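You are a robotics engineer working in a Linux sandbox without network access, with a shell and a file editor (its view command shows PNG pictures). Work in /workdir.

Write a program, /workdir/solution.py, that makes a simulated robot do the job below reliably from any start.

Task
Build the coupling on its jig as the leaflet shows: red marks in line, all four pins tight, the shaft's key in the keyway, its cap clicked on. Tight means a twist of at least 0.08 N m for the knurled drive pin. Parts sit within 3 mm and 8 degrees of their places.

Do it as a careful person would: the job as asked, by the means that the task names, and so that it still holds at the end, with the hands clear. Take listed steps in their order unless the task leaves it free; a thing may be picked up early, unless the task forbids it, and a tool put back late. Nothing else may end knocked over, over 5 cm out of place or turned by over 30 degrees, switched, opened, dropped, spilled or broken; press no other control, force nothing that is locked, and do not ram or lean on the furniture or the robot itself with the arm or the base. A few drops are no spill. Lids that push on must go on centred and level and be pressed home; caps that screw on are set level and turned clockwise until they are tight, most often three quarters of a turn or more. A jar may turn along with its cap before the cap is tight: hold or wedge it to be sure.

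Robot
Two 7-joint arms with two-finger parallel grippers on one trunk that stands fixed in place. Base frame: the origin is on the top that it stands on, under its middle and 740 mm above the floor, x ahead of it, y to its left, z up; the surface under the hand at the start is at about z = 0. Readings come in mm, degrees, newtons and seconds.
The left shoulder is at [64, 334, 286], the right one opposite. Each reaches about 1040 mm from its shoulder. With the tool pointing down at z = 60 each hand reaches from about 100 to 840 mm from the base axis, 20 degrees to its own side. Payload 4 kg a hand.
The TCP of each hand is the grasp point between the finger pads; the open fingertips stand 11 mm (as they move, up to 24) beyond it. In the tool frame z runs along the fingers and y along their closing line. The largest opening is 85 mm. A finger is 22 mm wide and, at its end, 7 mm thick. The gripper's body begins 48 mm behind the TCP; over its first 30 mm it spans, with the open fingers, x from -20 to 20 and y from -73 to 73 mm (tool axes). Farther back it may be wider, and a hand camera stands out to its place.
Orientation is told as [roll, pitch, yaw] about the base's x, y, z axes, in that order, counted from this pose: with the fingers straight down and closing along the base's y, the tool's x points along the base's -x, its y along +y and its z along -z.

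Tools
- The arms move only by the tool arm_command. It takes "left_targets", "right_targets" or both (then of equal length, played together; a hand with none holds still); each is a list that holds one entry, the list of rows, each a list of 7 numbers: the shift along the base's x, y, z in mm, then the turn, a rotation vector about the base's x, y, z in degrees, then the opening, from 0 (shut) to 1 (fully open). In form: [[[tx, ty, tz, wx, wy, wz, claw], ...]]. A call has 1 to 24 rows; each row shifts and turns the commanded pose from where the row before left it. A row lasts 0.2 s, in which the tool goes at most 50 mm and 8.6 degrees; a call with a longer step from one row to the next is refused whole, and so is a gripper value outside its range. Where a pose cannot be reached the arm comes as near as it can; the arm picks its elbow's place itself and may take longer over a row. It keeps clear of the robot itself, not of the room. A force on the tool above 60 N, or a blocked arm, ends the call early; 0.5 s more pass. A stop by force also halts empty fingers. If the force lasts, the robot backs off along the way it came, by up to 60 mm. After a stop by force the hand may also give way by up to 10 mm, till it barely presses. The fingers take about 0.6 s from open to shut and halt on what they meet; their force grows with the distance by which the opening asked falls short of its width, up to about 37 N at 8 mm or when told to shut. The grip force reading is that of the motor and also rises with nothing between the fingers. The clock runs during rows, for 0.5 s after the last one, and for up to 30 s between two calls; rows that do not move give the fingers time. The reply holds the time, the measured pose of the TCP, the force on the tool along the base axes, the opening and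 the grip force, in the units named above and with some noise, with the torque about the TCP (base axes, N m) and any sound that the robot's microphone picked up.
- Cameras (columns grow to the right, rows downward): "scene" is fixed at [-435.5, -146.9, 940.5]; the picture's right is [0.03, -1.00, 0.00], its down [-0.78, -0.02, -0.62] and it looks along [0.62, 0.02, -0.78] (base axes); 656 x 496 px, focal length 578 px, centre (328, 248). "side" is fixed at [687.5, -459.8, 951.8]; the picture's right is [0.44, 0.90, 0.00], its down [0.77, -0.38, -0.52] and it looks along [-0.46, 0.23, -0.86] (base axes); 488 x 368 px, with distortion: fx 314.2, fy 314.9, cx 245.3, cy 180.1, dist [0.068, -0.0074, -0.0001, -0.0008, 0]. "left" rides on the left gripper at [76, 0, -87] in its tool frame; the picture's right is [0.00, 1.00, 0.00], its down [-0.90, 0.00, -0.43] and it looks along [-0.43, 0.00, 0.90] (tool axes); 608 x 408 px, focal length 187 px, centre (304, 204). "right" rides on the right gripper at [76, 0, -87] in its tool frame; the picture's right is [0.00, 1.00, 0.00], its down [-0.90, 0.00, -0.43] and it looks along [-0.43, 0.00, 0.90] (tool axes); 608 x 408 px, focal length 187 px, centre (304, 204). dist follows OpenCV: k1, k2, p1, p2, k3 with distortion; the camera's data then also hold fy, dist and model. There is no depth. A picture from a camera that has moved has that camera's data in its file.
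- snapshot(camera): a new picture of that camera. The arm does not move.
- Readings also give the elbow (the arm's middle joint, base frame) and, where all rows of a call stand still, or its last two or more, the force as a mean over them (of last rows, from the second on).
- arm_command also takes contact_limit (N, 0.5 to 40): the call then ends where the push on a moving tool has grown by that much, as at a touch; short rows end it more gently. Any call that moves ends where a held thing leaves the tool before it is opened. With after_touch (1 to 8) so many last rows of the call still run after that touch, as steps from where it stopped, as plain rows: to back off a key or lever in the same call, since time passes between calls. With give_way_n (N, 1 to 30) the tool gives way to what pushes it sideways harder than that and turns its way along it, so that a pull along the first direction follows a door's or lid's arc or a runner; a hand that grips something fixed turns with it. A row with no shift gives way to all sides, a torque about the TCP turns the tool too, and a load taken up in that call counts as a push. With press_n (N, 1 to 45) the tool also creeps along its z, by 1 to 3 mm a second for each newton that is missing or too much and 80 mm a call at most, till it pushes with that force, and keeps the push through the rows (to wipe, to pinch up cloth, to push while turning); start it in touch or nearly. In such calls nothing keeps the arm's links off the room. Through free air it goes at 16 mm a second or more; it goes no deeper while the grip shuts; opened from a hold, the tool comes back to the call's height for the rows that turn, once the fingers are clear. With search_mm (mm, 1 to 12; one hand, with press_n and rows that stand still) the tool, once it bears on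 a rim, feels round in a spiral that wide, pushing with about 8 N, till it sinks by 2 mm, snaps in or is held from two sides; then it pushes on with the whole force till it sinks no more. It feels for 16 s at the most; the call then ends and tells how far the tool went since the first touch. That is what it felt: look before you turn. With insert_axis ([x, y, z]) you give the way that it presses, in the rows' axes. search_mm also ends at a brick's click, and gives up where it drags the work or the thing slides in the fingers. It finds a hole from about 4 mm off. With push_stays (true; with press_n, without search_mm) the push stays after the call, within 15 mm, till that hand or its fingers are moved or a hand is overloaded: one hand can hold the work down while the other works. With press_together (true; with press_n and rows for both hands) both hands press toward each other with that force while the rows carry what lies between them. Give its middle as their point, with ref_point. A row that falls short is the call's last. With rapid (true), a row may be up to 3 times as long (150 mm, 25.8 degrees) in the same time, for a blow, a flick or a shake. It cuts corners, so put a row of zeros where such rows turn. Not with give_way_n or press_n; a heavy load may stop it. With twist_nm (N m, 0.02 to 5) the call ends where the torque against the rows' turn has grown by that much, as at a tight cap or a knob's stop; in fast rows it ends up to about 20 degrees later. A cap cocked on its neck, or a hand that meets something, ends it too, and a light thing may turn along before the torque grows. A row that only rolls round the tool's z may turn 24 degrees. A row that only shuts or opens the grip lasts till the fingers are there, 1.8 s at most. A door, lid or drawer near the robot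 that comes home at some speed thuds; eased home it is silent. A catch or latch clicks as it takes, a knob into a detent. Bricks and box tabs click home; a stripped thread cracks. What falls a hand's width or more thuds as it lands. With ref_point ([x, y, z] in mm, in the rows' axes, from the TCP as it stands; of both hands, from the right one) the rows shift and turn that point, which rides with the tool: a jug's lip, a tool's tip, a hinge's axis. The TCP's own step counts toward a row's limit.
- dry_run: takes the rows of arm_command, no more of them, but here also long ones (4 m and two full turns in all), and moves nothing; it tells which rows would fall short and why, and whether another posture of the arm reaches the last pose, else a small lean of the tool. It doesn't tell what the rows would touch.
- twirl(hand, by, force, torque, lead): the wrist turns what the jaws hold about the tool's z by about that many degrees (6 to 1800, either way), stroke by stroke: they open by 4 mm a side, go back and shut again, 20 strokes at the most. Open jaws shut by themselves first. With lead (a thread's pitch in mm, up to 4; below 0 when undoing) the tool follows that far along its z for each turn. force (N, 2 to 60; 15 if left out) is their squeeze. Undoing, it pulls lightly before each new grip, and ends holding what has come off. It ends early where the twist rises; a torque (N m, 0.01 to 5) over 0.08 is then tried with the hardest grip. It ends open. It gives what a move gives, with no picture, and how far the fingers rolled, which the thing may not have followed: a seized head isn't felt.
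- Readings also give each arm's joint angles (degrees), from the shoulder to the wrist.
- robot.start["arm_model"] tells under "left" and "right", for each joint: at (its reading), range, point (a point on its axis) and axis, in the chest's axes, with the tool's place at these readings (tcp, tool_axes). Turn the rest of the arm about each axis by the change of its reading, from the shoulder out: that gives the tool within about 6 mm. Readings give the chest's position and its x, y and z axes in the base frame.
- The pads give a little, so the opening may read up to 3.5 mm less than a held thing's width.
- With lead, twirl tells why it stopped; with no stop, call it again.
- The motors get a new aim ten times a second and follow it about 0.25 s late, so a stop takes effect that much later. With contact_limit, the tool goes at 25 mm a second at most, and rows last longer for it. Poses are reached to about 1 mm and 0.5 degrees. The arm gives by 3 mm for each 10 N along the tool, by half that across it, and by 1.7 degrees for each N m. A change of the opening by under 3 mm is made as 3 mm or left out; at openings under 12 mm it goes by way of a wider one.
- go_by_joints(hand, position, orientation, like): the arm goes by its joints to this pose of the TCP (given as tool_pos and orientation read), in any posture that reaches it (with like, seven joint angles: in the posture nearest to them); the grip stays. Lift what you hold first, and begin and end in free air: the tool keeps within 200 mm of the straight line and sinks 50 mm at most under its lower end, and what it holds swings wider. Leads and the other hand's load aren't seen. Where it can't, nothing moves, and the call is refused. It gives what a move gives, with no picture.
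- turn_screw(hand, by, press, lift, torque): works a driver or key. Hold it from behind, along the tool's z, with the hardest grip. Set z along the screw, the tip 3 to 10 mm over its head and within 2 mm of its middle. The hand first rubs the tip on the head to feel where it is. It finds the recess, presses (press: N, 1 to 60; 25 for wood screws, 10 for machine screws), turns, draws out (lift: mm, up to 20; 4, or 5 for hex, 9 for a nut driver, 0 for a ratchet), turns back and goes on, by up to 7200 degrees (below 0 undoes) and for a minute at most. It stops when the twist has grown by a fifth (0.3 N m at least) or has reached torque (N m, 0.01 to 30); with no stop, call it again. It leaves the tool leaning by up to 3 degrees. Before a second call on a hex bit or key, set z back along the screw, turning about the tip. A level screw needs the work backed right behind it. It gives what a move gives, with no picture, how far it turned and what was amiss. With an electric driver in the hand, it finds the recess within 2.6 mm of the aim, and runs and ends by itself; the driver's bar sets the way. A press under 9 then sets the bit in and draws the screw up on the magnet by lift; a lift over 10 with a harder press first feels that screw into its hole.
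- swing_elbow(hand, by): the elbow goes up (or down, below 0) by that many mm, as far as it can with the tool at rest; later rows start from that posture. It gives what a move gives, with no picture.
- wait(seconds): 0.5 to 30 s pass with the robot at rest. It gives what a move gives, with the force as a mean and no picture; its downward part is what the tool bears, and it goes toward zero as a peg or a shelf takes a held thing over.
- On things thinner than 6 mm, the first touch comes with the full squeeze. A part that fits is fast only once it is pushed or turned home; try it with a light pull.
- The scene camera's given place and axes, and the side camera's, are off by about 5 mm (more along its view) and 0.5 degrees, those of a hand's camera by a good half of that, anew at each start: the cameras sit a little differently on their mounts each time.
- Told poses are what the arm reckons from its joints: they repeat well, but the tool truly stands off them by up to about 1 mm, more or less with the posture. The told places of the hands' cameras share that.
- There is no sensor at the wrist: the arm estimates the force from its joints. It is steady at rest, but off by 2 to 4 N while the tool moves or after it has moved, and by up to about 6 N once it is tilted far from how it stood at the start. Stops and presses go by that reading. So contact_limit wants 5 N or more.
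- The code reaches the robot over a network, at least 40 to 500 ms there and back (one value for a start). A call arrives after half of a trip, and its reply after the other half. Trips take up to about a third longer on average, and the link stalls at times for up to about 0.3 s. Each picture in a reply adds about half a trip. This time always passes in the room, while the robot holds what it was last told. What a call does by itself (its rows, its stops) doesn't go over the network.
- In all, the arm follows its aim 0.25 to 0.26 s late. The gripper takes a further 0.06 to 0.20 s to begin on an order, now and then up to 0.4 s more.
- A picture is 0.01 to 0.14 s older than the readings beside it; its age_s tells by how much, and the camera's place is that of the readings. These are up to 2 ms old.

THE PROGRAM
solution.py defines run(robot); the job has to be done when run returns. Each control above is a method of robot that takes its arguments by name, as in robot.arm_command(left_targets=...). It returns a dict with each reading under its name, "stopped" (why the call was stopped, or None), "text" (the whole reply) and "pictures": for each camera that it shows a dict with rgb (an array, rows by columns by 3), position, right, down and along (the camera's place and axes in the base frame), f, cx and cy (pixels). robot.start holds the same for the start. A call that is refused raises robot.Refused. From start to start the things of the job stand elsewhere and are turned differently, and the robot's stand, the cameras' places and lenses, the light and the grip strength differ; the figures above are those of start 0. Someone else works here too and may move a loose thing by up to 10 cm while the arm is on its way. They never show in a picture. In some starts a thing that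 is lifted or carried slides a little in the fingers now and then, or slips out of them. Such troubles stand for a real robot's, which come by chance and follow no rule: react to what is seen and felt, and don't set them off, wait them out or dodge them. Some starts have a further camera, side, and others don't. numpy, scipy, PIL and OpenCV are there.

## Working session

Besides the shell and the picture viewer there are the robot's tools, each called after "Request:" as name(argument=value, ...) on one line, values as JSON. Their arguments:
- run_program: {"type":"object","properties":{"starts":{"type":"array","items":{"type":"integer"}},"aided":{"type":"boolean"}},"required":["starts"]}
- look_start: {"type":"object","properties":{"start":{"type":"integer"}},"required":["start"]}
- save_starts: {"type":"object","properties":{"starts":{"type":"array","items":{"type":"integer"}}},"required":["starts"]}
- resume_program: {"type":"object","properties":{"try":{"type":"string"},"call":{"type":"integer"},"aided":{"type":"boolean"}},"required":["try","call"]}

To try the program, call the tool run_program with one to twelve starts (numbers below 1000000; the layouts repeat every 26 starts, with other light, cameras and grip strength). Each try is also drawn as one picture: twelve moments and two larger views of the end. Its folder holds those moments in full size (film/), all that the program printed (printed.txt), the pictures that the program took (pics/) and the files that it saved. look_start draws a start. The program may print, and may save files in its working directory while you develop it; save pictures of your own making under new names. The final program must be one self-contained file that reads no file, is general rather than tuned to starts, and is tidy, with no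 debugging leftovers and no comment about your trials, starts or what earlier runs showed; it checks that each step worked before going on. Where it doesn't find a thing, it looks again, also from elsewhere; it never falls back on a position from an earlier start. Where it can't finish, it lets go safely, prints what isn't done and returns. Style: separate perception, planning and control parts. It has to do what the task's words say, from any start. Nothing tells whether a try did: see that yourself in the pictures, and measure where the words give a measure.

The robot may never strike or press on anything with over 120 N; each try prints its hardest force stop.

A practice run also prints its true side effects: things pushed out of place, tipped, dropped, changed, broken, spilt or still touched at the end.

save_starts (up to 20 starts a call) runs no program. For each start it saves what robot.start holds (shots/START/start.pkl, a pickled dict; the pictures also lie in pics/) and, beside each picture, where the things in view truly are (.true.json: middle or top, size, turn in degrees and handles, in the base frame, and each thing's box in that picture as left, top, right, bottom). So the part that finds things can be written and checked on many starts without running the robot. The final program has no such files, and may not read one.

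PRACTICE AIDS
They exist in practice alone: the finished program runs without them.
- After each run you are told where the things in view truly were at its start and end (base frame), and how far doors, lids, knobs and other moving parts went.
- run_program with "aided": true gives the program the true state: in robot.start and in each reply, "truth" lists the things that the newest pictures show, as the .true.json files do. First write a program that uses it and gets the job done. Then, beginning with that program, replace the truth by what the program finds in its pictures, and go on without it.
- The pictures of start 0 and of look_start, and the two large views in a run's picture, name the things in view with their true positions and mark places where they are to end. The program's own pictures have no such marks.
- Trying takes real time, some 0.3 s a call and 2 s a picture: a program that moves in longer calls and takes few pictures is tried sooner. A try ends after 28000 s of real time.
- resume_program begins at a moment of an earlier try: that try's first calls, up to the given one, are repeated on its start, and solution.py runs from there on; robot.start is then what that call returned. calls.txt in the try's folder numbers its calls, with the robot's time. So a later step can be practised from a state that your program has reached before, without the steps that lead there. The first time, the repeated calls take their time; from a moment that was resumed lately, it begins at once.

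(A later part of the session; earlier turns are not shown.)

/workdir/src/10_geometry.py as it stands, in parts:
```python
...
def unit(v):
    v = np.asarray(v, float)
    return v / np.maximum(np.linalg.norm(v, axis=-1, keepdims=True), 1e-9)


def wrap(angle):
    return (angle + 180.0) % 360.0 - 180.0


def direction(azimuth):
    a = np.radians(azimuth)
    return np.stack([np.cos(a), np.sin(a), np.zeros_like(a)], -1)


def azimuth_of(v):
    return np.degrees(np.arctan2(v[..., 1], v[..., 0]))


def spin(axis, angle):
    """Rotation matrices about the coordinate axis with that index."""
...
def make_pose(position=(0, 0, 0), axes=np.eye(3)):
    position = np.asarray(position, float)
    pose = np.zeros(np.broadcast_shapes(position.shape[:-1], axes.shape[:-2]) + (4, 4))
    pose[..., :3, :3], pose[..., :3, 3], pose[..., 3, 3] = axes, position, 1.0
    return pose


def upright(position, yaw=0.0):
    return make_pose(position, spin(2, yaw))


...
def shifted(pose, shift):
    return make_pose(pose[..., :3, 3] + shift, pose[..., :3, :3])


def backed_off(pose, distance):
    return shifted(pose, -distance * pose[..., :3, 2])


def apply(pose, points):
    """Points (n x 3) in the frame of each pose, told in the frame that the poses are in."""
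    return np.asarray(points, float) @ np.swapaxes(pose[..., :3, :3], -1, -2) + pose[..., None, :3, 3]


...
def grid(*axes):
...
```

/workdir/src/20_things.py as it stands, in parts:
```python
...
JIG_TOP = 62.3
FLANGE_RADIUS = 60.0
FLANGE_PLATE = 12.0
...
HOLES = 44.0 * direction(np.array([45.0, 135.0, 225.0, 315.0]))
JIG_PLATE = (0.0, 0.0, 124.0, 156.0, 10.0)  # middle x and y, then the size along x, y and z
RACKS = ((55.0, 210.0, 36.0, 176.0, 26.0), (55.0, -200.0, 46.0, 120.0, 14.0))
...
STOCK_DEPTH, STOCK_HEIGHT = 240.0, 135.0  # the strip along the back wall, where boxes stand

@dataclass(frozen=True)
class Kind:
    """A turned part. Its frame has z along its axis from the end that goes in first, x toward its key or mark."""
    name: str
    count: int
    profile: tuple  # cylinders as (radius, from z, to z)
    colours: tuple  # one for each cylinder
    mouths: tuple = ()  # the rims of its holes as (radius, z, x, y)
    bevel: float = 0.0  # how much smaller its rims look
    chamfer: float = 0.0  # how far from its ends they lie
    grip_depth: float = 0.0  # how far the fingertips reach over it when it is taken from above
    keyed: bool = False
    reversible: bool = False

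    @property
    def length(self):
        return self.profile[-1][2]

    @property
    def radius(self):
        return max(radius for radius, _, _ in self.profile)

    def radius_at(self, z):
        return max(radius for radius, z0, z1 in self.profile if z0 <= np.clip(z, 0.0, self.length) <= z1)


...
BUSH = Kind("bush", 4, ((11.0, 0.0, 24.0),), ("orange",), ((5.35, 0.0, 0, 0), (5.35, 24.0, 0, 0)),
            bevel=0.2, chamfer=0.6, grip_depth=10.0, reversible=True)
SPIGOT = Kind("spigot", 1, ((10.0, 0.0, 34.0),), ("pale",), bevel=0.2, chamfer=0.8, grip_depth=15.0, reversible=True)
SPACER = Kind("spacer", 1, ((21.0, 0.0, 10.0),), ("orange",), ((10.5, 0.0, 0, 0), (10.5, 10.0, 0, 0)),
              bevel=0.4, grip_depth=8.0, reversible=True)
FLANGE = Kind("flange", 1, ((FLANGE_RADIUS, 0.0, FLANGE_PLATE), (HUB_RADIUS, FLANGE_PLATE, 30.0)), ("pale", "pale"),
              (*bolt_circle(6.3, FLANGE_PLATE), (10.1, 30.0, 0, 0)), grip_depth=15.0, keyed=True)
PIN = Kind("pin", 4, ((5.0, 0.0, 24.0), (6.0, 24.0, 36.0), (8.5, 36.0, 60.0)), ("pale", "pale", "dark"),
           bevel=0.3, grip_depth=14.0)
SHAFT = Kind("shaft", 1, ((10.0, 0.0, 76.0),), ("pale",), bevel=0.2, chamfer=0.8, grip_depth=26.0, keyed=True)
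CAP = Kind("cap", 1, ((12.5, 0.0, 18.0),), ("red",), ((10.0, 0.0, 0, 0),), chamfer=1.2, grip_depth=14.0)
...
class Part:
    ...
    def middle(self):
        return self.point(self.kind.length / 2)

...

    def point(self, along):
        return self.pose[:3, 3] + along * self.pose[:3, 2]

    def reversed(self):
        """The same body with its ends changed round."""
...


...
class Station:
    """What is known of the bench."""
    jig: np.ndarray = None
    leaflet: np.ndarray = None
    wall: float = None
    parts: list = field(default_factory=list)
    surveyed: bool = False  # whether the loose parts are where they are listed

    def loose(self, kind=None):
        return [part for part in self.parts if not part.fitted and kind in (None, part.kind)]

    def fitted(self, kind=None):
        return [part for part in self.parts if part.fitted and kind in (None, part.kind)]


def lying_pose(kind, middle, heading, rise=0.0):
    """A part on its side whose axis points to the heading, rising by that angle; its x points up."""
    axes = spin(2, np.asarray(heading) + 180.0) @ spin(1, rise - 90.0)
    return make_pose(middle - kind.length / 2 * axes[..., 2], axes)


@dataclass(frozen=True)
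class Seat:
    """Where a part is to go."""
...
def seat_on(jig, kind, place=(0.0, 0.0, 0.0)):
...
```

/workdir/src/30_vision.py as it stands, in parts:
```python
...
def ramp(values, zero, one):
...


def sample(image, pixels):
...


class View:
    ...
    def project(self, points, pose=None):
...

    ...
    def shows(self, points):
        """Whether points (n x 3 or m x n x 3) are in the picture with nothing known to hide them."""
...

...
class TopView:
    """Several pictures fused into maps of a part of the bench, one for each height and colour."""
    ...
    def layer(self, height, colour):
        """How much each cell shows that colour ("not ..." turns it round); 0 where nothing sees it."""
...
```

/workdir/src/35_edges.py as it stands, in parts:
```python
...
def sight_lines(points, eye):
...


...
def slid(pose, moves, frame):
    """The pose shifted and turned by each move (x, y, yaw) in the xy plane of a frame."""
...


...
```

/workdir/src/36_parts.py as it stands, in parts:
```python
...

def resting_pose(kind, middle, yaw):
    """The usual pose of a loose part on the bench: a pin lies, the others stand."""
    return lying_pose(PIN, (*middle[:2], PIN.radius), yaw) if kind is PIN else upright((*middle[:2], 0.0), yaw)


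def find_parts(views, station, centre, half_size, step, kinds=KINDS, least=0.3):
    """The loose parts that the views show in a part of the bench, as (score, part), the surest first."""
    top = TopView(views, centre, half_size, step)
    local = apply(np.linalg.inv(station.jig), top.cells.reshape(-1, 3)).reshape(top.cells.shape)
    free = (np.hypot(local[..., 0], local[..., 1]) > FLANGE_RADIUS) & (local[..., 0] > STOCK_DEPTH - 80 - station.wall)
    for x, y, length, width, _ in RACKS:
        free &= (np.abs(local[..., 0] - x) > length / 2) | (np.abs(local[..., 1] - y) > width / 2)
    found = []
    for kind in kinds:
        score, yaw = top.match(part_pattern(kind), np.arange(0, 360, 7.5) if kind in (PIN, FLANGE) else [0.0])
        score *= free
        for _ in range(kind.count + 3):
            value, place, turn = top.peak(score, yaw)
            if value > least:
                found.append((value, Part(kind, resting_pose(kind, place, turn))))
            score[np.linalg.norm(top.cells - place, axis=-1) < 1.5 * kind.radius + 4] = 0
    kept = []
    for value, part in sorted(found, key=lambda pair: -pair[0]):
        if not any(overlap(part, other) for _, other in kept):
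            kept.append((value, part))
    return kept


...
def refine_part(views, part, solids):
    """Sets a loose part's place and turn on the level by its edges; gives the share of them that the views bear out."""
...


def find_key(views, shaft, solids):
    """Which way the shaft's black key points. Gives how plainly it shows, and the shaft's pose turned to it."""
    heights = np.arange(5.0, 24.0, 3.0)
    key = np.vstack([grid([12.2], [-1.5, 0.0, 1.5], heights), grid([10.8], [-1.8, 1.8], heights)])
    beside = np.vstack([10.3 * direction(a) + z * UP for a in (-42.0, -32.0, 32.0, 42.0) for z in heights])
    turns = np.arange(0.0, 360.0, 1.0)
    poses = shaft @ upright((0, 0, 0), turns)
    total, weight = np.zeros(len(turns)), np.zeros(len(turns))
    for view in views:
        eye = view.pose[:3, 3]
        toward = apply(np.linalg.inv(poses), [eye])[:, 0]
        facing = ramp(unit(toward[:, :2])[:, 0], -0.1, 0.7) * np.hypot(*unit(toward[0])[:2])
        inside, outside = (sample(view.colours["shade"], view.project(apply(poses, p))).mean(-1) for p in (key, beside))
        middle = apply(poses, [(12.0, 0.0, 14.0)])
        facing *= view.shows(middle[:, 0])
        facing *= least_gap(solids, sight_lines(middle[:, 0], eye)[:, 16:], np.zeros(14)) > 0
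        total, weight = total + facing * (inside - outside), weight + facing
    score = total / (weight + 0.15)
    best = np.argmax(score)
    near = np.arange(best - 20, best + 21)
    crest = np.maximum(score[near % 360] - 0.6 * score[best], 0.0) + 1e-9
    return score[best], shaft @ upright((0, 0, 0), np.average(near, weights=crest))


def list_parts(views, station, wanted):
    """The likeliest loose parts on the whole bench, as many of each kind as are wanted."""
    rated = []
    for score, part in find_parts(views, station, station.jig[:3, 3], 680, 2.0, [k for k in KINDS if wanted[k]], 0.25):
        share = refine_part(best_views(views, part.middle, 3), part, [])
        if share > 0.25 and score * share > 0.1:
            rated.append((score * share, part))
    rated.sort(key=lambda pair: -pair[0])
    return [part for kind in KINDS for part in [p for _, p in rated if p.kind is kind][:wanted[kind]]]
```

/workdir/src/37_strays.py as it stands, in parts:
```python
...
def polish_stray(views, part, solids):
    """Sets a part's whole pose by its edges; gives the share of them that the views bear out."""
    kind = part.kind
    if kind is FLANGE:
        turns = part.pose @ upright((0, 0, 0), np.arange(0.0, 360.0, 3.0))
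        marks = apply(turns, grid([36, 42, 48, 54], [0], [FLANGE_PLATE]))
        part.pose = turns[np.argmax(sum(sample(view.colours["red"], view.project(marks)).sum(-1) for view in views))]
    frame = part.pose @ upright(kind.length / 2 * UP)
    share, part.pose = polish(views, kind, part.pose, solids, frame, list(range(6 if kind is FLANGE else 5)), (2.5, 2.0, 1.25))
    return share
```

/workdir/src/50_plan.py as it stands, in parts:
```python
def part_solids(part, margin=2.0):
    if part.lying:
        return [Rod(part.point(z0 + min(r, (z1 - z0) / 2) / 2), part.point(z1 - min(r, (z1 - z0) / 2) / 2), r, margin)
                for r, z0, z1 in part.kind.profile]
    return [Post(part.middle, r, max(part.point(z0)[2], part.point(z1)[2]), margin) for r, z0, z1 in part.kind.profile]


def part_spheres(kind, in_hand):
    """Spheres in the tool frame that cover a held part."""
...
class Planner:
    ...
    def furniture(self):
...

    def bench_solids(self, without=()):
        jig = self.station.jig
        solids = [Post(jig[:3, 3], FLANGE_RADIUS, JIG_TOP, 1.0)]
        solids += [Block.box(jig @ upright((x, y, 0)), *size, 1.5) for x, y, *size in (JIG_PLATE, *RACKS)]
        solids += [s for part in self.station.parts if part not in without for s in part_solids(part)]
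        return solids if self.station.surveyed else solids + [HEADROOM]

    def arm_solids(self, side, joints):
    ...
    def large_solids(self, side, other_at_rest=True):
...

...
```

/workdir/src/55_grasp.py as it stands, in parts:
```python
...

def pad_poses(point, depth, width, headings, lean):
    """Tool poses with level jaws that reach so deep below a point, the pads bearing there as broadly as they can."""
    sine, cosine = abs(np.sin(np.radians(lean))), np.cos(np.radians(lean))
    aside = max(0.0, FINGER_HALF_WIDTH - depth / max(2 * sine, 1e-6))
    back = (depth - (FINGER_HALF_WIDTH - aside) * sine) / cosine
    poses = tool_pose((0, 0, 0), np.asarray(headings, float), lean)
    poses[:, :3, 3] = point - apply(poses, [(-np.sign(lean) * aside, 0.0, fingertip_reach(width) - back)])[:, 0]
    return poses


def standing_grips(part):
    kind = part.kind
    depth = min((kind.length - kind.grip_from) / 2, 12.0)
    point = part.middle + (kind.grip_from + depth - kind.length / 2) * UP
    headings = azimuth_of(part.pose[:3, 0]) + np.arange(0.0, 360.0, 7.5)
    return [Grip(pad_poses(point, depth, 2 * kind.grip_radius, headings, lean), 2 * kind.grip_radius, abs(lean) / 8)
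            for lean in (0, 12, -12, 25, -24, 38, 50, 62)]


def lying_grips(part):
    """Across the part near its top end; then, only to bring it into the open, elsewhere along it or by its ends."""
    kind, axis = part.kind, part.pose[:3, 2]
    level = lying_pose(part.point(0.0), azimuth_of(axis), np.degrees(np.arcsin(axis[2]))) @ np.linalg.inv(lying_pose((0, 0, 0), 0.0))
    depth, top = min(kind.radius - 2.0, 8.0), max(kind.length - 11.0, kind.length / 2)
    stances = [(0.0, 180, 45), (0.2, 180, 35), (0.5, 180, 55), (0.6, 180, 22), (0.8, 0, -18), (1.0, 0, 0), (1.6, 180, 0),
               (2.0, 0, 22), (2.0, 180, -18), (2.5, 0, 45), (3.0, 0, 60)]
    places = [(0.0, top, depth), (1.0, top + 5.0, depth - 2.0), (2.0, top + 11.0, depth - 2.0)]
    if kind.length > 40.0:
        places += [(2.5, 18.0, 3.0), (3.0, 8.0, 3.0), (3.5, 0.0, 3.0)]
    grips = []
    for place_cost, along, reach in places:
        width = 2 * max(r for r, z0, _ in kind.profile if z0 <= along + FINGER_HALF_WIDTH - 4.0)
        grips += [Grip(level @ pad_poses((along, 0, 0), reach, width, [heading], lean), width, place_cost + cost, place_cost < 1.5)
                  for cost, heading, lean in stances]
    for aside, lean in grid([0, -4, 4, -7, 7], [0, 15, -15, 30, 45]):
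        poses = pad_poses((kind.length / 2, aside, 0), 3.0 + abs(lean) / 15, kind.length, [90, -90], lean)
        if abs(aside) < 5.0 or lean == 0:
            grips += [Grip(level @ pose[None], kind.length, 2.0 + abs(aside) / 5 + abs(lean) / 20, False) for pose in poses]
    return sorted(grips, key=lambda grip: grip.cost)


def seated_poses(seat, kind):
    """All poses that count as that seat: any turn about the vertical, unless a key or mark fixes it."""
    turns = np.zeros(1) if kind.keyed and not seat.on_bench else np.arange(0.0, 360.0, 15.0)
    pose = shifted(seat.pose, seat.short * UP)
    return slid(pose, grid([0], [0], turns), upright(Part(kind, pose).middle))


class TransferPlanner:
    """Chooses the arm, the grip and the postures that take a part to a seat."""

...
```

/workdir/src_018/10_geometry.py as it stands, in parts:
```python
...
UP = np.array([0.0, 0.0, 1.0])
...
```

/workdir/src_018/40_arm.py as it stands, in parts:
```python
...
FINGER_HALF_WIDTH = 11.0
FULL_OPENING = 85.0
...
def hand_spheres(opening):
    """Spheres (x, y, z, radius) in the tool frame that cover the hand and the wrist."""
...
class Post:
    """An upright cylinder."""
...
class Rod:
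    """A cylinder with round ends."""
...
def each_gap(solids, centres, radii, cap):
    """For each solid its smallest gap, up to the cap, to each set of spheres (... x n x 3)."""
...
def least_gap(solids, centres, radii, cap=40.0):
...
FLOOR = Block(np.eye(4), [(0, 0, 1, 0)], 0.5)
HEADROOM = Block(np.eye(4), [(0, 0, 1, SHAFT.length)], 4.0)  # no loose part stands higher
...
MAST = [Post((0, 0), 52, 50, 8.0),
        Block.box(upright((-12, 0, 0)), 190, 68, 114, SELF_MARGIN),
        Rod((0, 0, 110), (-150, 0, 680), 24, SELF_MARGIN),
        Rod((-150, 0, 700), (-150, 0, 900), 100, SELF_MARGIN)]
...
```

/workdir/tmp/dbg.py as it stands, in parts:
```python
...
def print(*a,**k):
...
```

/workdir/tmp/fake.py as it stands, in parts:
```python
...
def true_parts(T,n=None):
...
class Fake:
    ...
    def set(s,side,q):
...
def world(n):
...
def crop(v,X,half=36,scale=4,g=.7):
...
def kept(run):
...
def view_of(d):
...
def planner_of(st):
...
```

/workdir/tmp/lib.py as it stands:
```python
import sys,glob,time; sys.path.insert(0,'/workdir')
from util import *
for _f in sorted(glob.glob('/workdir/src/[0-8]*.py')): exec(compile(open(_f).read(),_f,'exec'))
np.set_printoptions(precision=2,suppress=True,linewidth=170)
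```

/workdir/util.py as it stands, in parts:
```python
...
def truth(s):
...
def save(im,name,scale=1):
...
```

```bash
cd /workdir && python3 - <<'EOF'
import re
def sub(path,old,new,count=1):
    s=open(path).read();assert s.count(old)>=1,(path,old);open(path,'w').write(s.replace(old,new,count))
sub('src/20_things.py','''    def point(self, along):
''','''    @property
    def at_rest(self):
        """Whether it stands or lies the way that such parts are laid out."""
        return abs(self.tilt - 90.0) < 4.0 if self.kind is PIN else self.tilt < 6.0

    def point(self, along):
''')
sub('src/20_things.py','''    surveyed: bool = False  # whether the loose parts are where they are listed
''','''    lost: list = field(default_factory=list)  # parts to look for, as they were last seen
    surveyed: bool = False  # whether the loose parts are where they are listed
''')
sub('src/20_things.py','''        return [part for part in self.parts if part.fitted and kind in (None, part.kind)]
''','''        return [part for part in self.parts if part.fitted and kind in (None, part.kind)]

    def free_places(self, kind):
        """The places on the jig, in its frame, that still wait for a part of this kind."""
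        taken = [apply(np.linalg.inv(self.jig), [part.middle])[0] for part in self.fitted(kind)]
        return [place for place in (HOLES if kind.count > 1 else np.zeros((1, 3)))
                if all(np.linalg.norm((place - other)[:2]) > 15.0 for other in taken)]

    def coupling_top(self):
        return max([JIG_TOP] + [part.point(part.kind.length)[2] for part in self.fitted()])
''')
sub('src/20_things.py','''@dataclass(frozen=True)
class Seat:''','''def resting_pose(kind, middle, yaw):
    """The usual pose of a loose part on the bench: a pin lies, the others stand."""
    return lying_pose(PIN, (*middle[:2], PIN.radius), yaw) if kind is PIN else upright((*middle[:2], 0.0), yaw)


@dataclass(frozen=True)
class Seat:''')
sub('src/36_parts.py','''def resting_pose(kind, middle, yaw):
    """The usual pose of a loose part on the bench: a pin lies, the others stand."""
    return lying_pose(PIN, (*middle[:2], PIN.radius), yaw) if kind is PIN else upright((*middle[:2], 0.0), yaw)


''','')
sub('src/36_parts.py','''    local = apply(np.linalg.inv(station.jig), top.cells.reshape(-1, 3)).reshape(top.cells.shape)
    free = (np.hypot(local[..., 0], local[..., 1]) > FLANGE_RADIUS) & (local[..., 0] > STOCK_DEPTH - 80 - station.wall)
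    for x, y, length, width, _ in RACKS:
        free &= (np.abs(local[..., 0] - x) > length / 2) | (np.abs(local[..., 1] - y) > width / 2)
    found = []
''','''    free, found = open_bench(station, top.cells, RACKS, 0.0), []
''')
sub('src/36_parts.py','''def find_parts(views''','''def open_bench(station, points, boxes, margin):
    """Whether points lie clear of the jig's flange, of these boxes and of the stock at the wall."""
    x, y, _ = np.moveaxis((points - station.jig[:3, 3]) @ station.jig[:3, :3], -1, 0)
    free = (np.hypot(x, y) > FLANGE_RADIUS) & (x > STOCK_DEPTH - 80 - station.wall)
    for box_x, box_y, length, width, _ in boxes:
        free &= (np.abs(x - box_x) > length / 2 + margin) | (np.abs(y - box_y) > width / 2 + margin)
    return free


def find_parts(views''')
s=open('src/36_parts.py').read()
a=s.index('def find_key');b=s.index('def list_parts')
s=s[:a]+'''def turn_to_mark(views, flange):
    """Turns the flange's pose to its red mark; gives how plainly that shows."""
    turns = flange.pose @ upright((0, 0, 0), np.arange(0.0, 360.0, 1.0))
    marks = apply(turns, grid([36, 42, 48, 54], [-1.5, 1.5], [FLANGE_PLATE]))
    red = sum(sample(view.colours["red"], view.project(marks)).mean(-1) for view in views) / len(views)
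    flange.pose = turns[np.argmax(red)]
    return red.max()


def key_at_foot(views, shaft, solids):
    """Which way the shaft's black key points, if it is at the foot. Gives how plainly it shows, and the pose turned to it."""
    heights = np.arange(5.0, 24.0, 3.0)
    key = np.vstack([grid([12.2], [-1.5, 0.0, 1.5], heights), grid([10.8], [-1.8, 1.8], heights)])
    beside = np.array([10.3 * direction(a) + z * UP for a in (-42.0, -32.0, 32.0, 42.0) for z in heights])
    turns = np.arange(0.0, 360.0, 1.0)
    poses = shaft @ upright((0, 0, 0), turns)
    middles = apply(poses, [(12.0, 0.0, 14.0)])[:, 0]
    total, weight = np.zeros(len(turns)), np.zeros(len(turns))
    for view in views:
        eye = view.pose[:3, 3]
        toward = apply(np.linalg.inv(poses), [eye])[:, 0] - 14.0 * UP
        facing = ramp(unit(toward[:, :2])[:, 0], 0.35, 0.7) * ramp(np.hypot(*unit(toward[0])[:2]), 0.15, 0.4)
        facing *= view.shows(middles) * (least_gap(solids, sight_lines(middles, eye)[:, 16:], np.zeros(14)) > 0)
        inside, outside = (sample(view.colours["shade"], view.project(apply(poses, p))).mean(-1) for p in (key, beside))
        total, weight = total + facing * (inside - outside), weight + facing
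    score = total / (weight + 0.15)
    best = np.argmax(score)
    near = np.arange(best - 20, best + 21)
    crest = np.maximum(score[near % 360] - 0.6 * score[best], 0.0) + 1e-9
    return score[best], shaft @ upright((0, 0, 0), np.average(near, weights=crest))


def turn_to_key(views, shaft, solids):
    """Turns the shaft's pose to its key, at whichever end that is; tells whether the views show it."""
    plainness, pose = max((key_at_foot(views, end.pose, solids) for end in (shaft, shaft.reversed())), key=lambda pair: pair[0])
    if plainness > 0.25:
        shaft.pose = pose
    return plainness > 0.25


'''+s[b:]
open('src/36_parts.py','w').write(s)
sub('src/37_strays.py','''        turns = part.pose @ upright((0, 0, 0), np.arange(0.0, 360.0, 3.0))
        marks = apply(turns, grid([36, 42, 48, 54], [0], [FLANGE_PLATE]))
        part.pose = turns[np.argmax(sum(sample(view.colours["red"], view.project(marks)).sum(-1) for view in views))]
''','''        turn_to_mark(views, part)
''')
EOF
cat > tmp/t22.py <<'EOF'
exec(open('/workdir/tmp/stray.py').read())
for run in sys.argv[1:]:
    K=kept(run);D=[d for d in K if d['by']=='confirm' and any(n=='shaft' and np.linalg.norm(apply(np.linalg.inv(d['tool']),[p[:3,3]+14*UP])[0][:2])<25 for n,p,f in d['parts'])][:5]
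    if not D: continue
    V=[];t=[t for t in D[0]['truth'] if t['name']=='keyed shaft'][0]
    for d in D:
        v,st=view_of(d);V.append(v);st.surveyed=True
        if len(V)==1: sh=st.loose(SHAFT)[0];sol=planner_of(st).bench_solids([sh])
        s=refine_part([v],sh,sol);pl,P=key_at_foot([v],sh.pose,sol);pl1,P1=key_at_foot([v],sh.reversed().pose,sol)
        print(run,d['n'],'share %.2f'%s,(sh.middle-t['centre']).round(1),'cam rel key',round(wrap(azimuth_of(v.pose[:3,3]-sh.middle)-t['yaw']+90)),'plain %.2f'%pl,'err',round(wrap(azimuth_of(P[:3,0])-t['yaw']+90)),'top %.2f'%pl1)
EOF
python3 tmp/t22.py 018_start8 018_start4 018_start5 017_start0 017_start1 017_start3 018_start2
```

```text
018_start8 405 share 0.65 [-0.9  2.   0. ] cam rel key 157 plain 0.18 err 100 top 0.23
018_start8 407 share 0.86 [-1.8  1.1  0. ] cam rel key -101 plain 0.00 err 37 top 0.00
018_start8 409 share 0.66 [-1.8  0.3  0. ] cam rel key 97 plain 0.00 err 37 top 0.06
018_start8 412 share 0.58 [-1.5  1.2  0. ] cam rel key 57 plain 0.00 err 37 top 0.00
018_start8 433 share 0.67 [-5.2 -0.5  0. ] cam rel key 110 plain 0.21 err 76 top 0.27
018_start4 427 share 0.76 [-0.9  0.1  0. ] cam rel key 128 plain 0.06 err 102 top 0.04
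018_start4 429 share 0.83 [-1.4  0.4  0. ] cam rel key -126 plain 0.00 err 7 top 0.00
018_start4 431 share 0.52 [-1.8  1.2  0. ] cam rel key -22 plain 0.56 err 0 top 0.07
018_start4 434 share 0.60 [-1. -0.  0.] cam rel key 16 plain 0.49 err 2 top 0.08
018_start4 436 share 0.48 [-1.6  0.4  0. ] cam rel key 23 plain 0.53 err -2 top 0.09
018_start5 305 share 0.61 [ 0.  -0.9  0. ] cam rel key 121 plain 0.15 err 59 top 0.13
018_start5 310 share 0.50 [-2.1 -0.1  0. ] cam rel key -132 plain 0.08 err -75 top 0.15
018_start5 312 share 0.69 [-2.9 -0.6  0. ] cam rel key -28 plain 0.52 err 6 top 0.09
018_start5 314 share 0.65 [-2.7 -0.8  0. ] cam rel key 2 plain 0.60 err 2 top 0.10
018_start5 320 share 0.85 [-0.7 -1.   0. ] cam rel key -3 plain 0.63 err 2 top 0.10
017_start0 400 share 0.58 [-1.1  1.3  0. ] cam rel key -141 plain 0.09 err -178 top 0.10
017_start0 402 share 0.80 [-1.2  1.7  0. ] cam rel key -38 plain 0.41 err 1 top 0.13
017_start0 404 share 0.84 [-1.2  1.4  0. ] cam rel key -7 plain 0.68 err 2 top 0.07
017_start0 407 share 0.66 [-1.2  1.4  0. ] cam rel key 13 plain 0.68 err 2 top 0.04
017_start1 375 share 0.84 [ 0.4 -0.6  0. ] cam rel key -141 plain 0.08 err -173 top 0.11
017_start1 381 share 0.47 [ 1.8 -1.8  0. ] cam rel key -37 plain 0.45 err 1 top 0.08
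017_start1 387 share 0.73 [ 0.2 -0.8  0. ] cam rel key -7 plain 0.65 err 1 top 0.10
017_start1 390 share 0.66 [ 0.3 -0.9  0. ] cam rel key -27 plain 0.59 err 2 top 0.08
017_start3 414 share 0.68 [ 2.2 -0.6  0. ] cam rel key 77 plain 0.26 err 15 top 0.11
017_start3 416 share 0.76 [1.7 0.1 0. ] cam rel key 3 plain 0.66 err -1 top 0.14
017_start3 419 share 0.74 [ 1.6 -0.6  0. ] cam rel key 21 plain 0.51 err -3 top 0.09
018_start2 372 share 0.63 [2.  1.1 0. ] cam rel key 87 plain 0.19 err 23 top 0.23
018_start2 374 share 0.69 [1.5 0.6 0. ] cam rel key 13 plain 0.57 err 1 top 0.23
018_start2 377 share 0.74 [0.7 1.2 0. ] cam rel key 17 plain 0.58 err 3 top 0.10
```

```bash
cd /workdir && python3 - <<'EOF'
def sub(path,old,new,count=1):
    s=open(path).read();assert s.count(old)>=1,(path,old);open(path,'w').write(s.replace(old,new,count))
sub('src/36_parts.py','''    if plainness > 0.25:
        shaft.pose = pose
    return plainness > 0.25
''','''    if plainness > 0.35:
        shaft.pose = pose
    return plainness > 0.35
''')
open('src/37_strays.py','a').write('''

def unexplained_spots(views, station, kind, near, half_size):
    """Places on the bench where the views show a patch of this kind's colours, the likeliest first."""
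    top = TopView(views, near, half_size, 3.0)
    size = np.sqrt(kind.radius * max(kind.radius, kind.length / 2)) / 3.0
    score = np.zeros(top.cells.shape[:2], np.float32)
    for colour in set(kind.colours):
        free = open_bench(station, top.cells, (JIG_PLATE, *RACKS) if colour == "dark" else (), 4.0)
        for height in (12.0, 30.0):
            shown = top.layer(height, colour) * free
            patch = cv2.GaussianBlur(shown, (0, 0), 0.5 * size) - 2.0 * cv2.GaussianBlur(shown, (0, 0), 3.0 * size)
            score = np.maximum(score, patch)
    score *= 0.6 + 0.4 * np.exp(-np.linalg.norm((top.cells - near)[..., :2], axis=-1) / 150.0)
    spots = []
    while score.max() > 0.1 and len(spots) < 3:
        spots.append(top.cells[np.unravel_index(score.argmax(), score.shape)])
        score[np.linalg.norm(top.cells - spots[-1], axis=-1) < kind.radius + kind.length / 2 + 10.0] = 0.0
    return spots
''')

s=open('src/55_grasp.py').read()
open('src/55_grasp.py','w').write('''

@dataclass
class Grip:
    """One way of holding a part, with the tool poses that hold it so."""
    poses: np.ndarray
    width: float
    cost: float
    firm: bool = True  # good enough to fit the part with


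@dataclass
class Transfer:
    part: Part
    seat: Seat
    pick: Reach  # the look, two poses on the way in, the grasp open and shut, two poses on the way up
    place: Reach  # the hover, half way down, the release, two poses on the way out
    start: np.ndarray  # the part's pose that this was planned for
    width: float
    opening: float
    cost: float

    @property
    def side(self):
        return self.pick.side

    @property
    def end(self):
        """The part's pose when the hand lets go of it."""
        return self.place.poses[2] @ np.linalg.inv(self.pick.poses[4]) @ self.start


LOOK_DISTANCE = 60.0
HOVER_HEIGHT = 16.0
LIFT_HEIGHT = 20.0
RELEASE_PLAY = 9.0


'''+s[s.index('def pad_poses'):s.index('def standing_grips')]+'''def standing_grips(part):
    """From above, round whichever end is up."""
    kind, inverted = part.kind, part.tilt > 90.0
    frame = (part.reversed() if inverted else part).pose
    depth = min(kind.grip_depth / 2, 12.0)
    along = kind.length - kind.grip_depth + depth
    width = 2 * kind.radius_at(kind.length - along if inverted else along)
    return [Grip(frame @ pad_poses(along * UP, depth, width, np.arange(0.0, 360.0, 7.5), lean), width, abs(lean) / 8)
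            for lean in (0, 12, -12, 25, -24, 38, -38, 50, 62) if width < FULL_OPENING]


def lying_grips(part):
    """Across the part near its top end; then, only to bring it into the open, elsewhere along it or by its ends."""
    kind, axis = part.kind, part.pose[:3, 2]
    level = make_pose(part.point(0.0), spin(2, azimuth_of(axis)) @ spin(1, part.tilt - 90.0))
    depth, top = min(kind.radius - 2.0, 8.0), max(kind.length - 11.0, kind.length / 2)
    stances = [(0.0, 180, 45), (0.2, 180, 35), (0.5, 180, 55), (0.6, 180, 22), (0.8, 0, -18), (1.0, 0, 0), (1.6, 180, 0),
               (2.0, 0, 22), (2.0, 180, -18), (2.5, 0, 45), (3.0, 0, 60)]
    places = [(0.0, top, depth), (1.0, top + 5.0, depth - 2.0), (2.0, top + 11.0, depth - 2.0)]
    if kind.length > 40.0:
        places += [(2.5, 18.0, 3.0), (3.0, 8.0, 3.0), (3.5, 0.0, 3.0)]
    grips = []
    for place_cost, along, reach in places:
        width = 2 * kind.radius_at(along + FINGER_HALF_WIDTH - 4.0)
        grips += [Grip(level @ pad_poses((along, 0, 0), reach, width, [heading], lean), width, place_cost + cost, place_cost < 1.5)
                  for cost, heading, lean in stances]
    for aside, lean in grid([0, -4, 4, -7, 7], [0, 15, -15, 30, 45]):
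        poses = pad_poses((kind.length / 2, aside, 0), 3.0 + abs(lean) / 15, kind.length, [90, -90], lean)
        if abs(aside) < 5.0 or lean == 0:
            grips += [Grip(level @ pose[None], kind.length, 2.0 + abs(aside) / 5 + abs(lean) / 20, False) for pose in poses]
    return [grip for grip in grips if grip.width < FULL_OPENING]


def seated_poses(seat, kind, hold):
    """All poses that count as that seat: any turn about the vertical, unless a key or mark fixes it.

    A part that is to lie is rolled so that the hand is above it."""
    part = Part(kind, shifted(seat.pose, seat.short * UP))
    if part.lying:
        part.pose = part.pose @ upright((0, 0, 0), -azimuth_of(-hold[2, :3]))
    turns = np.zeros(1) if kind.keyed and not seat.on_bench else np.arange(0.0, 360.0, 15.0)
    return slid(part.pose, grid([0], [0], turns), upright(part.middle))


class TransferPlanner:
    """Chooses the arm, the grip and the postures that take a part to a seat."""

    PLAYS = ((20.0, 0.0), (12.0, 0.5), (7.0, 1.5), (4.5, 3.0))  # how much wider than the part the jaws open, and its cost
    AWKWARD = 6.5  # a transfer that costs more is better done in two

    def __init__(self, planner):
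        self.planner, self.station = planner, planner.station
        self.failed_grasps = []
        self.known_picks = {}

    def lift_height(self, part):
        """How far a part has to rise to be clear of what it lies in or against."""
        spheres, rises = part_spheres(part.kind, part.pose), LIFT_HEIGHT + np.arange(0.0, 70.0, 5.0)
        gaps = least_gap(self.planner.bench_solids([part]), spheres[:, :3] + rises[:, None, None] * UP, spheres[:, 3])
        return rises[np.argmax(gaps > -2.0)]

    def picks(self, side, part, grip, opening):
        key = side, grip.poses.tobytes(), opening
        if key not in self.known_picks:
            lift = self.lift_height(part)
            poses = np.stack([*(backed_off(grip.poses, d) for d in (LOOK_DISTANCE, 30.0, 12.0, 0.0)), grip.poses,
                              shifted(grip.poses, lift * UP), shifted(grip.poses, (lift + 30.0) * UP)], 1)
            spheres = [hand_spheres(opening)] * 4 + [hand_spheres(grip.width)] * 3
            costs = 4.0 * ramp(np.abs(grip.poses[:, :3, 1] @ part.pose[:3, 0]), 0.25, 0.7) * (part.kind is SHAFT and not part.lying)
            for failed in self.failed_grasps:
                alike = np.abs((grip.poses[:, :3, :3] * failed[:3, :3]).sum(1)).min(-1) > 0.9
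                costs += 4.0 * alike * (np.linalg.norm(grip.poses[:, :3, 3] - failed[:3, 3], axis=-1) < 8.0)
            self.known_picks[key] = self.planner.reach(side, poses, spheres, self.planner.bench_solids([part]), costs, limit=60)
        return self.known_picks[key]

    def places(self, side, part, seat, tools, hold, width, origins):
        hover = seat.entry - seat.short + (LIFT_HEIGHT if seat.on_bench else HOVER_HEIGHT)
        poses = np.stack([shifted(tools, hover * UP), shifted(tools, hover / 2 * UP), tools,
                          backed_off(tools, 20.0), backed_off(tools, 50.0)], 1)
        loaded = np.vstack([hand_spheres(width), part_spheres(part.kind, hold)])
        spheres = [loaded, hand_spheres(width)] + [hand_spheres(width + RELEASE_PLAY)] * 3
        return self.planner.reach(side, poses, spheres, self.planner.bench_solids([part]), 0.0, 60, origins)

    def options(self, part, seat):
        """The transfers in one grip, as a stream in the order of the grips' costs."""
        steepest = 13.0 if not (part.lying or seat.on_bench) else 85.0
        trials = [(grip.cost + cost, grip, play) for grip in (lying_grips if part.lying else standing_grips)(part)
                  for play, cost in self.PLAYS if grip.firm or Part(part.kind, seat.pose).lying or not part.lying]
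        for cost, grip, play in sorted(trials, key=lambda trial: trial[0]):
            holds = np.linalg.inv(grip.poses) @ part.pose
            tool = seated_poses(seat, part.kind, holds[0])[0] @ np.linalg.inv(holds[0])
            if -tool[2, 2] > np.cos(np.radians(steepest)):
                opening = min(grip.width + play, FULL_OPENING)
                yield cost, [Transfer(part, seat, pick, place, part.pose, grip.width, opening, cost + pick.cost + place.cost)
                             for side in SIDES for pick, place in self._paired(side, part, seat, grip, opening, holds)]

    def _paired(self, side, part, seat, grip, opening, holds):
        picks = self.picks(side, part, grip, opening)
        if not picks:
            return []
        hold = holds[picks[0].index]
        targets = seated_poses(seat, part.kind, hold)
        if len(targets) > 1:
            places = self.places(side, part, seat, targets @ np.linalg.inv(hold), hold, grip.width, picks[0].joints)
            return [(picks[0], place) for place in places[:1]]
        tools = targets[0] @ np.linalg.inv(holds[[pick.index for pick in picks]])
        places = self.places(side, part, seat, tools, hold, grip.width, [pick.joints for pick in picks])
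        return [(picks[place.index], place) for place in places]

    def direct(self, part, seat):
        """The best transfer in one grip, or None."""
        best = None
        for cost, transfers in self.options(part, seat):
            best = cheapest([best, *transfers])
            if best and best.cost < cost + 2.4:
                break
        return best

    def free_spots(self, part):
        """Clear places on the bench, those that suit both arms first."""
        planner, jig = self.planner, self.station.jig
        spots = apply(jig, grid(np.arange(-200, 201, 20), np.arange(-400, 401, 20), [0]))
        solids = planner.bench_solids([part]) + planner.furniture() + MAST
        room = least_gap(solids, spots[:, None] + 5 * UP, np.zeros(1), 200.0) - max(part.kind.radius, 25.0)
        spans = np.array([np.linalg.norm(spots - model.base, axis=1) for model in planner.models.values()])
        costs = (((spans - 470) / 200) ** 4).sum(0) + 3 * np.maximum(0, 1 - room / 60) ** 2
        costs += np.linalg.norm(spots - part.middle, axis=1) / 300.0
        chosen = []
        for k in np.argsort(costs):
            if room[k] > 15 and spans[:, k].min() > 150 and all(np.linalg.norm(spots[k] - s) > 70 for s in chosen):
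                chosen.append(spots[k])
        return chosen[:10]

    def staged(self, part, seat, most):
        """A transfer to a spot on the bench from which the part goes to its seat, each costing less than most; or None."""
        for spot in self.free_spots(part):
            first = self.direct(part, Seat(resting_pose(part.kind, spot, 0.0), on_bench=True))
            if first and first.cost < most:
                part.pose = first.end
                second = self.direct(part, seat)
                part.pose = first.start
                if second and second.cost < most:
                    return first
        return None

    def laid_down(self, part):
        """A transfer that lays the part on its side in the open, or None."""
        seats = (Seat(lying_pose(part.kind, spot + part.kind.radius * UP, 0.0), on_bench=True) for spot in self.free_spots(part))
        return next(filter(None, (self.direct(part, seat) for seat in seats)), None)

    def either_end(self, part, plan):
        """What a plan gives for the part, or for it end for end where that makes no difference."""
        transfer = plan(part)
        if part.kind.reversible and part.lying and (transfer is None or transfer.cost > self.AWKWARD):
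            part.pose = part.reversed().pose
            transfer = cheapest([transfer, plan(part)])
            part.pose = transfer.start if transfer else part.pose
        return transfer

    def choose(self, parts, seat, ready):
        """How one of the parts gets to the seat, or at least nearer to it; None if there is no way."""
        self.known_picks = {}
        strays = [part for part in parts if not ready(part)]
        best = cheapest(self.direct(part, seat) for part in parts if ready(part))
        if best and best.cost < self.AWKWARD and not strays:
            return best
        most = best.cost - 2.0 if best and not strays else np.inf
        plans = [(part, lambda p: self.staged(p, seat, most)) for part in strays or parts]
        plans += [(part, self.laid_down) for part in strays if part.kind not in (FLANGE, PIN)]
        return next(filter(None, (self.either_end(part, plan) for part, plan in plans)), best)


def cheapest(ways):
    return min(filter(None, ways), key=lambda way: way.cost, default=None)
''')

sub('src/50_plan.py','''        return solids if self.station.surveyed else solids + [HEADROOM]
''','''        unknown = [HEADROOM, Post(jig[:3, 3], FLANGE_RADIUS, self.station.coupling_top() + 25.0, 4.0)]
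        return solids if self.station.surveyed else solids + unknown
''')
sub('src/50_plan.py','''    if part.lying:
        return [Rod(''','''    if 6.0 < part.tilt < 174.0 and part.kind.length > part.kind.radius:
        return [Rod(''')
sub('src/50_plan.py','''    return [Post(part.middle, r, max(part.point(z0)[2], part.point(z1)[2]), margin) for r, z0, z1 in part.kind.profile]
''','''    rise = np.sin(np.radians(part.tilt))
    return [Post(part.middle, r, max(part.point(z0)[2], part.point(z1)[2]) + r * rise, margin) for r, z0, z1 in part.kind.profile]
''')
EOF
cat > tmp/t8.py <<'EOF'
exec(open('/workdir/tmp/fake.py').read())
for n in (map(int,sys.argv[1:]) if sys.argv[1:] else STARTS):
    R,st,pl,ar=world(n);st.parts=true_parts(truth(n),n);st.surveyed=True;tp=TransferPlanner(pl);out=[];T0=time.time()
    for kind in [BUSH]*4+[SPIGOT,SPACER,FLANGE]+[PIN]*4+[SHAFT,CAP]:
        seat=seat_on(st.jig,kind,st.free_places(kind)[0]);s=''
        for k in range(4):
            t0=time.time();x=tp.choose(st.loose(kind),seat,lambda p:p.at_rest);t0=time.time()-t0
            s+=('%s%.1f'%(x.side[0],x.cost) if x else 'NONE')+('(%ds)'%t0 if t0>8 else '')
            if not x or not x.seat.on_bench: break
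            x.part.pose=x.end;s+='>'
        part=x.part if x else st.loose(kind)[0]
        out.append(kind.name[:3]+':'+s)
        part.pose,part.fitted=shifted(seat.pose,5*UP*(kind is PIN)),True
    print(n,'%ds'%(time.time()-T0),' '.join(out),flush=True)
EOF
(python3 tmp/t8.py 0 1 2 3 4 5 6 7 8 9 10 11 12 > tmp/o1.txt 2>&1 &  python3 tmp/t8.py 13 14 15 16 17 18 20 21 22 23 24 25 > tmp/o2.txt 2>&1; wait); cat tmp/o1.txt tmp/o2.txt
```

```text
0 17s bus:l1.8 bus:l2.1 bus:r2.5 bus:l3.1 spi:l1.6 spa:l2.5 fla:r2.2 pin:r5.1>r2.7 pin:r2.9 pin:r3.0 pin:r4.0 sha:l1.3 cap:l2.1
1 26s bus:r1.9 bus:l1.8 bus:r2.1 bus:l4.8 spi:l7.9>r1.6 spa:r2.9 fla:l3.6 pin:l2.7 pin:r3.0 pin:r4.7>l2.1 pin:l3.8>r4.9 sha:r0.9 cap:r0.9
2 26s bus:r1.6 bus:l2.3 bus:l3.0 bus:r5.0 spi:r4.4>r1.4 spa:r2.3 fla:r3.2 pin:l3.0 pin:r2.4 pin:l4.0 pin:r6.0>r3.7 sha:r1.0 cap:r1.4
3 18s bus:l1.5 bus:r1.8 bus:r2.0 bus:r2.7 spi:l3.0 spa:l2.6 fla:r1.6 pin:r2.5 pin:r4.9 pin:l2.1>r2.3 pin:r3.6>l3.3 sha:l1.1 cap:l2.7
4 25s bus:l1.6 bus:l2.2 bus:r2.8 bus:r7.7>l1.6 spi:l1.6 spa:l3.4 fla:r2.6 pin:r3.0 pin:r5.1 pin:l4.5>r3.1 pin:r3.4>r3.6 sha:l2.2 cap:l1.6
5 22s bus:l2.2 bus:r2.2 bus:r2.5 bus:r3.5 spi:l1.8 spa:l2.6 fla:l1.5 pin:r3.1 pin:r3.3 pin:l2.8 pin:r6.5 sha:l1.8 cap:l2.8
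6 30s bus:r1.8 bus:r2.8 bus:l4.0 bus:r4.2 spi:r4.3 spa:r2.1 fla:l3.5 pin:r3.0 pin:r3.0 pin:r3.4>l3.5 pin:r1.6>l5.8 sha:l2.7 cap:l2.7
7 34s bus:l1.6 bus:l1.5 bus:r3.0 bus:r4.3 spi:l6.6>l2.0 spa:l2.6 fla:l1.1 pin:r3.6 pin:r4.6>r3.1 pin:r3.6>l2.6 pin:NONE sha:l0.7 cap:l2.3
8 21s bus:l2.0 bus:r2.8 bus:r3.0 bus:r4.2 spi:l5.2 spa:l2.4 fla:r2.3 pin:r3.5 pin:r3.1 pin:l3.2 pin:r3.4>r3.0 sha:l6.4 cap:l1.1
9 25s bus:r2.2 bus:r2.1 bus:r2.4 bus:r3.6 spi:l1.8 spa:l4.0>l2.7 fla:r1.4 pin:r2.3>r2.8 pin:r2.9 pin:l2.5 pin:r5.1>l3.1 sha:l6.6>l1.8 cap:l1.1
10 26s bus:l1.6 bus:l2.0 bus:l2.5 bus:r4.0 spi:l1.5 spa:l3.3 fla:r2.2 pin:r2.8 pin:r3.9 pin:r6.1>r2.7 pin:l2.7>r4.2 sha:l1.0 cap:l2.9
11 23s bus:r1.5 bus:r1.8 bus:r2.6 bus:r3.5 spi:r1.3 spa:r4.2 fla:l3.7 pin:l3.0 pin:l4.3 pin:l4.3 pin:r2.7>r4.1 sha:r5.3>r0.9 cap:r4.2
12 17s bus:l1.5 bus:r1.8 bus:r2.3 bus:r3.2 spi:l2.1 spa:l3.0 fla:r1.5 pin:r2.2 pin:r2.2 pin:r2.3 pin:r4.2 sha:l2.3 cap:r1.6
13 24s bus:l1.9 bus:l2.3 bus:r3.0 bus:r3.6 spi:l1.3 spa:l2.9 fla:r1.5 pin:r2.2 pin:r4.4 pin:r4.6 pin:r4.1>l3.3 sha:l1.0 cap:l1.5
14 38s bus:r1.5 bus:r1.8 bus:r2.4 bus:r2.6 spi:r3.3 spa:r2.1 fla:l4.6 pin:l3.4 pin:l4.9 pin:r1.6>r4.7 pin:l1.9>l4.2 sha:r8.5(14s) cap:r1.4
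15 31s bus:l1.8 bus:l1.8 bus:r4.6 bus:r13.6>l1.8 spi:l2.2 spa:l2.1 fla:l2.6 pin:l6.7>r3.8 pin:r6.2>r2.8 pin:l3.7>l2.9 pin:l2.0>r2.8 sha:r2.2 cap:l6.2
16 19s bus:l1.5 bus:r1.7 bus:r2.2 bus:l2.5 spi:l2.0 spa:l2.8 fla:r1.6 pin:r2.5 pin:r3.3 pin:r3.6 pin:r5.1>r3.7 sha:l1.4 cap:l1.6
17 31s bus:r1.8 bus:r2.1 bus:r2.6 bus:r3.0 spi:r2.2 spa:r3.1 fla:l1.9 pin:r3.9>l2.8 pin:r3.1 pin:l1.9>l2.9 pin:l2.8>l4.2 sha:r1.4 cap:r4.8>r1.6
18 27s bus:r2.0 bus:r2.0 bus:r2.4 bus:r3.2 spi:r8.9>r2.3 spa:l2.7 fla:l1.3 pin:r2.8 pin:r3.1 pin:r3.2 pin:r7.7>r3.5 sha:l0.6 cap:r1.2
20 27s bus:r1.7 bus:l1.9 bus:r2.4 bus:l3.3 spi:r2.3 spa:r3.0 fla:l3.8 pin:l2.6 pin:l2.7>l3.4 pin:l4.3>l2.6 pin:l4.5>r3.2 sha:l11.9>r0.7 cap:r1.2
21 32s bus:l1.5 bus:l2.1 bus:r2.9 bus:r4.3 spi:l2.4 spa:l5.2>l3.1 fla:r3.1 pin:r2.5 pin:r3.0 pin:r3.2>r2.3>r3.2 pin:l6.8>r5.5 sha:l1.2 cap:l1.5
22 25s bus:r1.8 bus:r2.1 bus:r2.5 bus:r4.1 spi:l5.6>r1.7 spa:l5.2 fla:l4.4 pin:l2.7>l3.4 pin:r3.2 pin:l3.0>l3.0 pin:r2.7>r4.1 sha:r5.3>r0.8 cap:r0.9
23 19s bus:l1.5 bus:r1.9 bus:l1.7 bus:r3.0 spi:l3.0 spa:l2.5 fla:r1.9 pin:r3.1>r2.1 pin:r2.7 pin:r2.5 pin:l4.4>l3.0 sha:l1.8 cap:l3.2
24 19s bus:l2.8 bus:l2.4 bus:r3.5 bus:l8.1>r1.7 spi:r1.5 spa:l6.0 fla:l2.3 pin:r3.6>r3.4>l2.4 pin:l2.6 pin:l2.8 pin:r5.2 sha:r1.7 cap:r3.2
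25 22s bus:l2.1 bus:r1.9 bus:r2.5 bus:l3.3 spi:l2.3 spa:l3.6 fla:r4.7 pin:r2.4 pin:r2.3 pin:l3.8 pin:r5.6>l3.0 sha:l3.2 cap:l1.4
```

```bash
cd /workdir && cat > tmp/t23.py <<'EOF'
exec(open('/workdir/tmp/fake.py').read())
R,st,pl,ar=world(7);st.parts=true_parts(truth(7),7);st.surveyed=True;tp=TransferPlanner(pl)
for p in st.parts: print(p.kind.name,p.middle.round(),round(p.tilt),round(azimuth_of(p.pose[:3,2])) if p.lying else '')
print(st.jig[:3,3],azimuth_of(st.jig[:3,0]),{s:m.base for s,m in pl.models.items()},pl.rest)
p=min(st.loose(PIN),key=lambda p:np.linalg.norm(p.middle-(169,-277,9)));st.parts=[p]
sol=pl.bench_solids([p]);large=pl.large_solids('left')
names=['floor','jig','plate','rack','rack']+['leaf','wall','stock']+['mast']*4+['arm%d'%k for k in range(12)]
res=[]
for g in lying_grips(p):
    for T in g.poses:
        sp=hand_spheres(g.width+7);G=np.min([each_gap([FLOOR,*sol,*large],apply(backed_off(T,d)[None],sp[:,:3]),sp[:,3],40)[:,0] for d in(0,30,60)],0)
        res.append((G[1:].min(),g.cost,g.width,round(np.degrees(np.arccos(-T[2,2]))),round(azimuth_of(T[:3,0])),[(names[k],round(G[k],1)) for k in np.argsort(G)[:3]],len(tp.picks('left',p,g,g.width+7)),len(tp.picks('right',p,g,g.width+7))))
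for r in sorted(res,key=lambda r:-r[0])[:14]: print(r)
EOF
python3 tmp/t23.py; python3 -c "
from PIL import Image
Image.open('/workdir/shots/7/pics/000_scene.png').crop((300,150,656,450)).resize((890,750),Image.LANCZOS).save('/workdir/tmp/a.png')"
```

```text
bush [ 348. -275.   12.] 0 
bush [ 198. -600.   12.] 0 
bush [ 352. -136.   12.] 0 
bush [ 356. -398.   12.] 0 
spigot [  4. -77.  17.] 0 
spacer [300. -64.   5.] 0 
flange [420. 189.  15.] 0 
shaft [ 250. -122.   38.] 0 
cap [ 309. -127.    9.] 0 
pin [145. -35.   9.] 90 55
pin [ 279. -374.    9.] 90 -50
pin [ 400. -462.    9.] 90 -15
pin [ 169. -277.    9.] 90 75
[ 250. -220.    0.] 180.0 {'left': array([ 60. , 330.1,   0. ]), 'right': array([  60. , -329.9,    0. ])} {'left': array([-60.,   8.,   0.,  72.,   0., 100.,   0.]), 'right': array([-135.,    8.,   -0.,   72.,   -0.,  100.,   -0.])}
(np.float64(6.6298192873656605), 3.8, 10.0, 18, 75, [('floor', np.float64(5.3)), ('plate', np.float64(6.6)), ('arm0', np.float64(8.6))], 1, 0)
(np.float64(3.0707651209245173), 3.3, 12.0, 18, 75, [('plate', np.float64(3.1)), ('jig', np.float64(4.4)), ('floor', np.float64(5.4))], 1, 0)
(np.float64(1.6466266597121262), 3.6, 10.0, 22, -105, [('arm0', np.float64(1.6)), ('floor', np.float64(5.4)), ('plate', np.float64(6.7))], 1, 0)
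(np.float64(1.333199932167119), 4.3, 10.0, 18, 75, [('arm0', np.float64(1.3)), ('floor', np.float64(5.3)), ('plate', np.float64(8.7))], 1, 0)
(np.float64(1.2535255044130764), 3.1, 12.0, 22, -105, [('jig', np.float64(1.3)), ('plate', np.float64(3.1)), ('floor', np.float64(5.4))], 1, 0)
(np.float64(-0.6880957046386698), np.float64(3.4), 60.0, 0, -15, [('jig', np.float64(-0.7)), ('arm1', np.float64(2.9)), ('plate', np.float64(3.4))], 0, 0)
(np.float64(-1.4933755395651858), 3.7, 10.0, 35, -105, [('jig', np.float64(-1.5)), ('floor', np.float64(5.5)), ('plate', np.float64(7.8))], 0, 0)
(np.float64(-3.3929806411988324), 4.1, 10.0, 22, -105, [('arm0', np.float64(-3.4)), ('floor', np.float64(5.4)), ('plate', np.float64(8.7))], 0, 0)
(np.float64(-3.488214127341749), np.float64(2.8), 60.0, 0, -15, [('jig', np.float64(-3.5)), ('plate', np.float64(0.5)), ('arm1', np.float64(4.7))], 0, 0)
(np.float64(-4.386572226529083), 3.5, 12.0, 0, 75, [('arm0', np.float64(-4.4)), ('arm1', np.float64(-1.3)), ('plate', np.float64(2.0))], 0, 0)
(np.float64(-5.607055284561081), 3.2, 10.0, 35, -105, [('jig', np.float64(-5.6)), ('floor', np.float64(5.5)), ('plate', np.float64(6.5))], 0, 0)
(np.float64(-7.195489685823091), np.float64(2.0), 60.0, 0, -15, [('jig', np.float64(-7.2)), ('plate', np.float64(-3.4)), ('floor', np.float64(6.8))], 0, 0)
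(np.float64(-7.571706592196648), 2.7, 12.0, 35, -105, [('jig', np.float64(-7.6)), ('plate', np.float64(2.9)), ('floor', np.float64(5.5))], 0, 0)
(np.float64(-8.8369857484616), 1.0, 17.0, 0, 75, [('jig', np.float64(-8.8)), ('plate', np.float64(-8.4)), ('floor', np.float64(1.8))], 0, 0)
```

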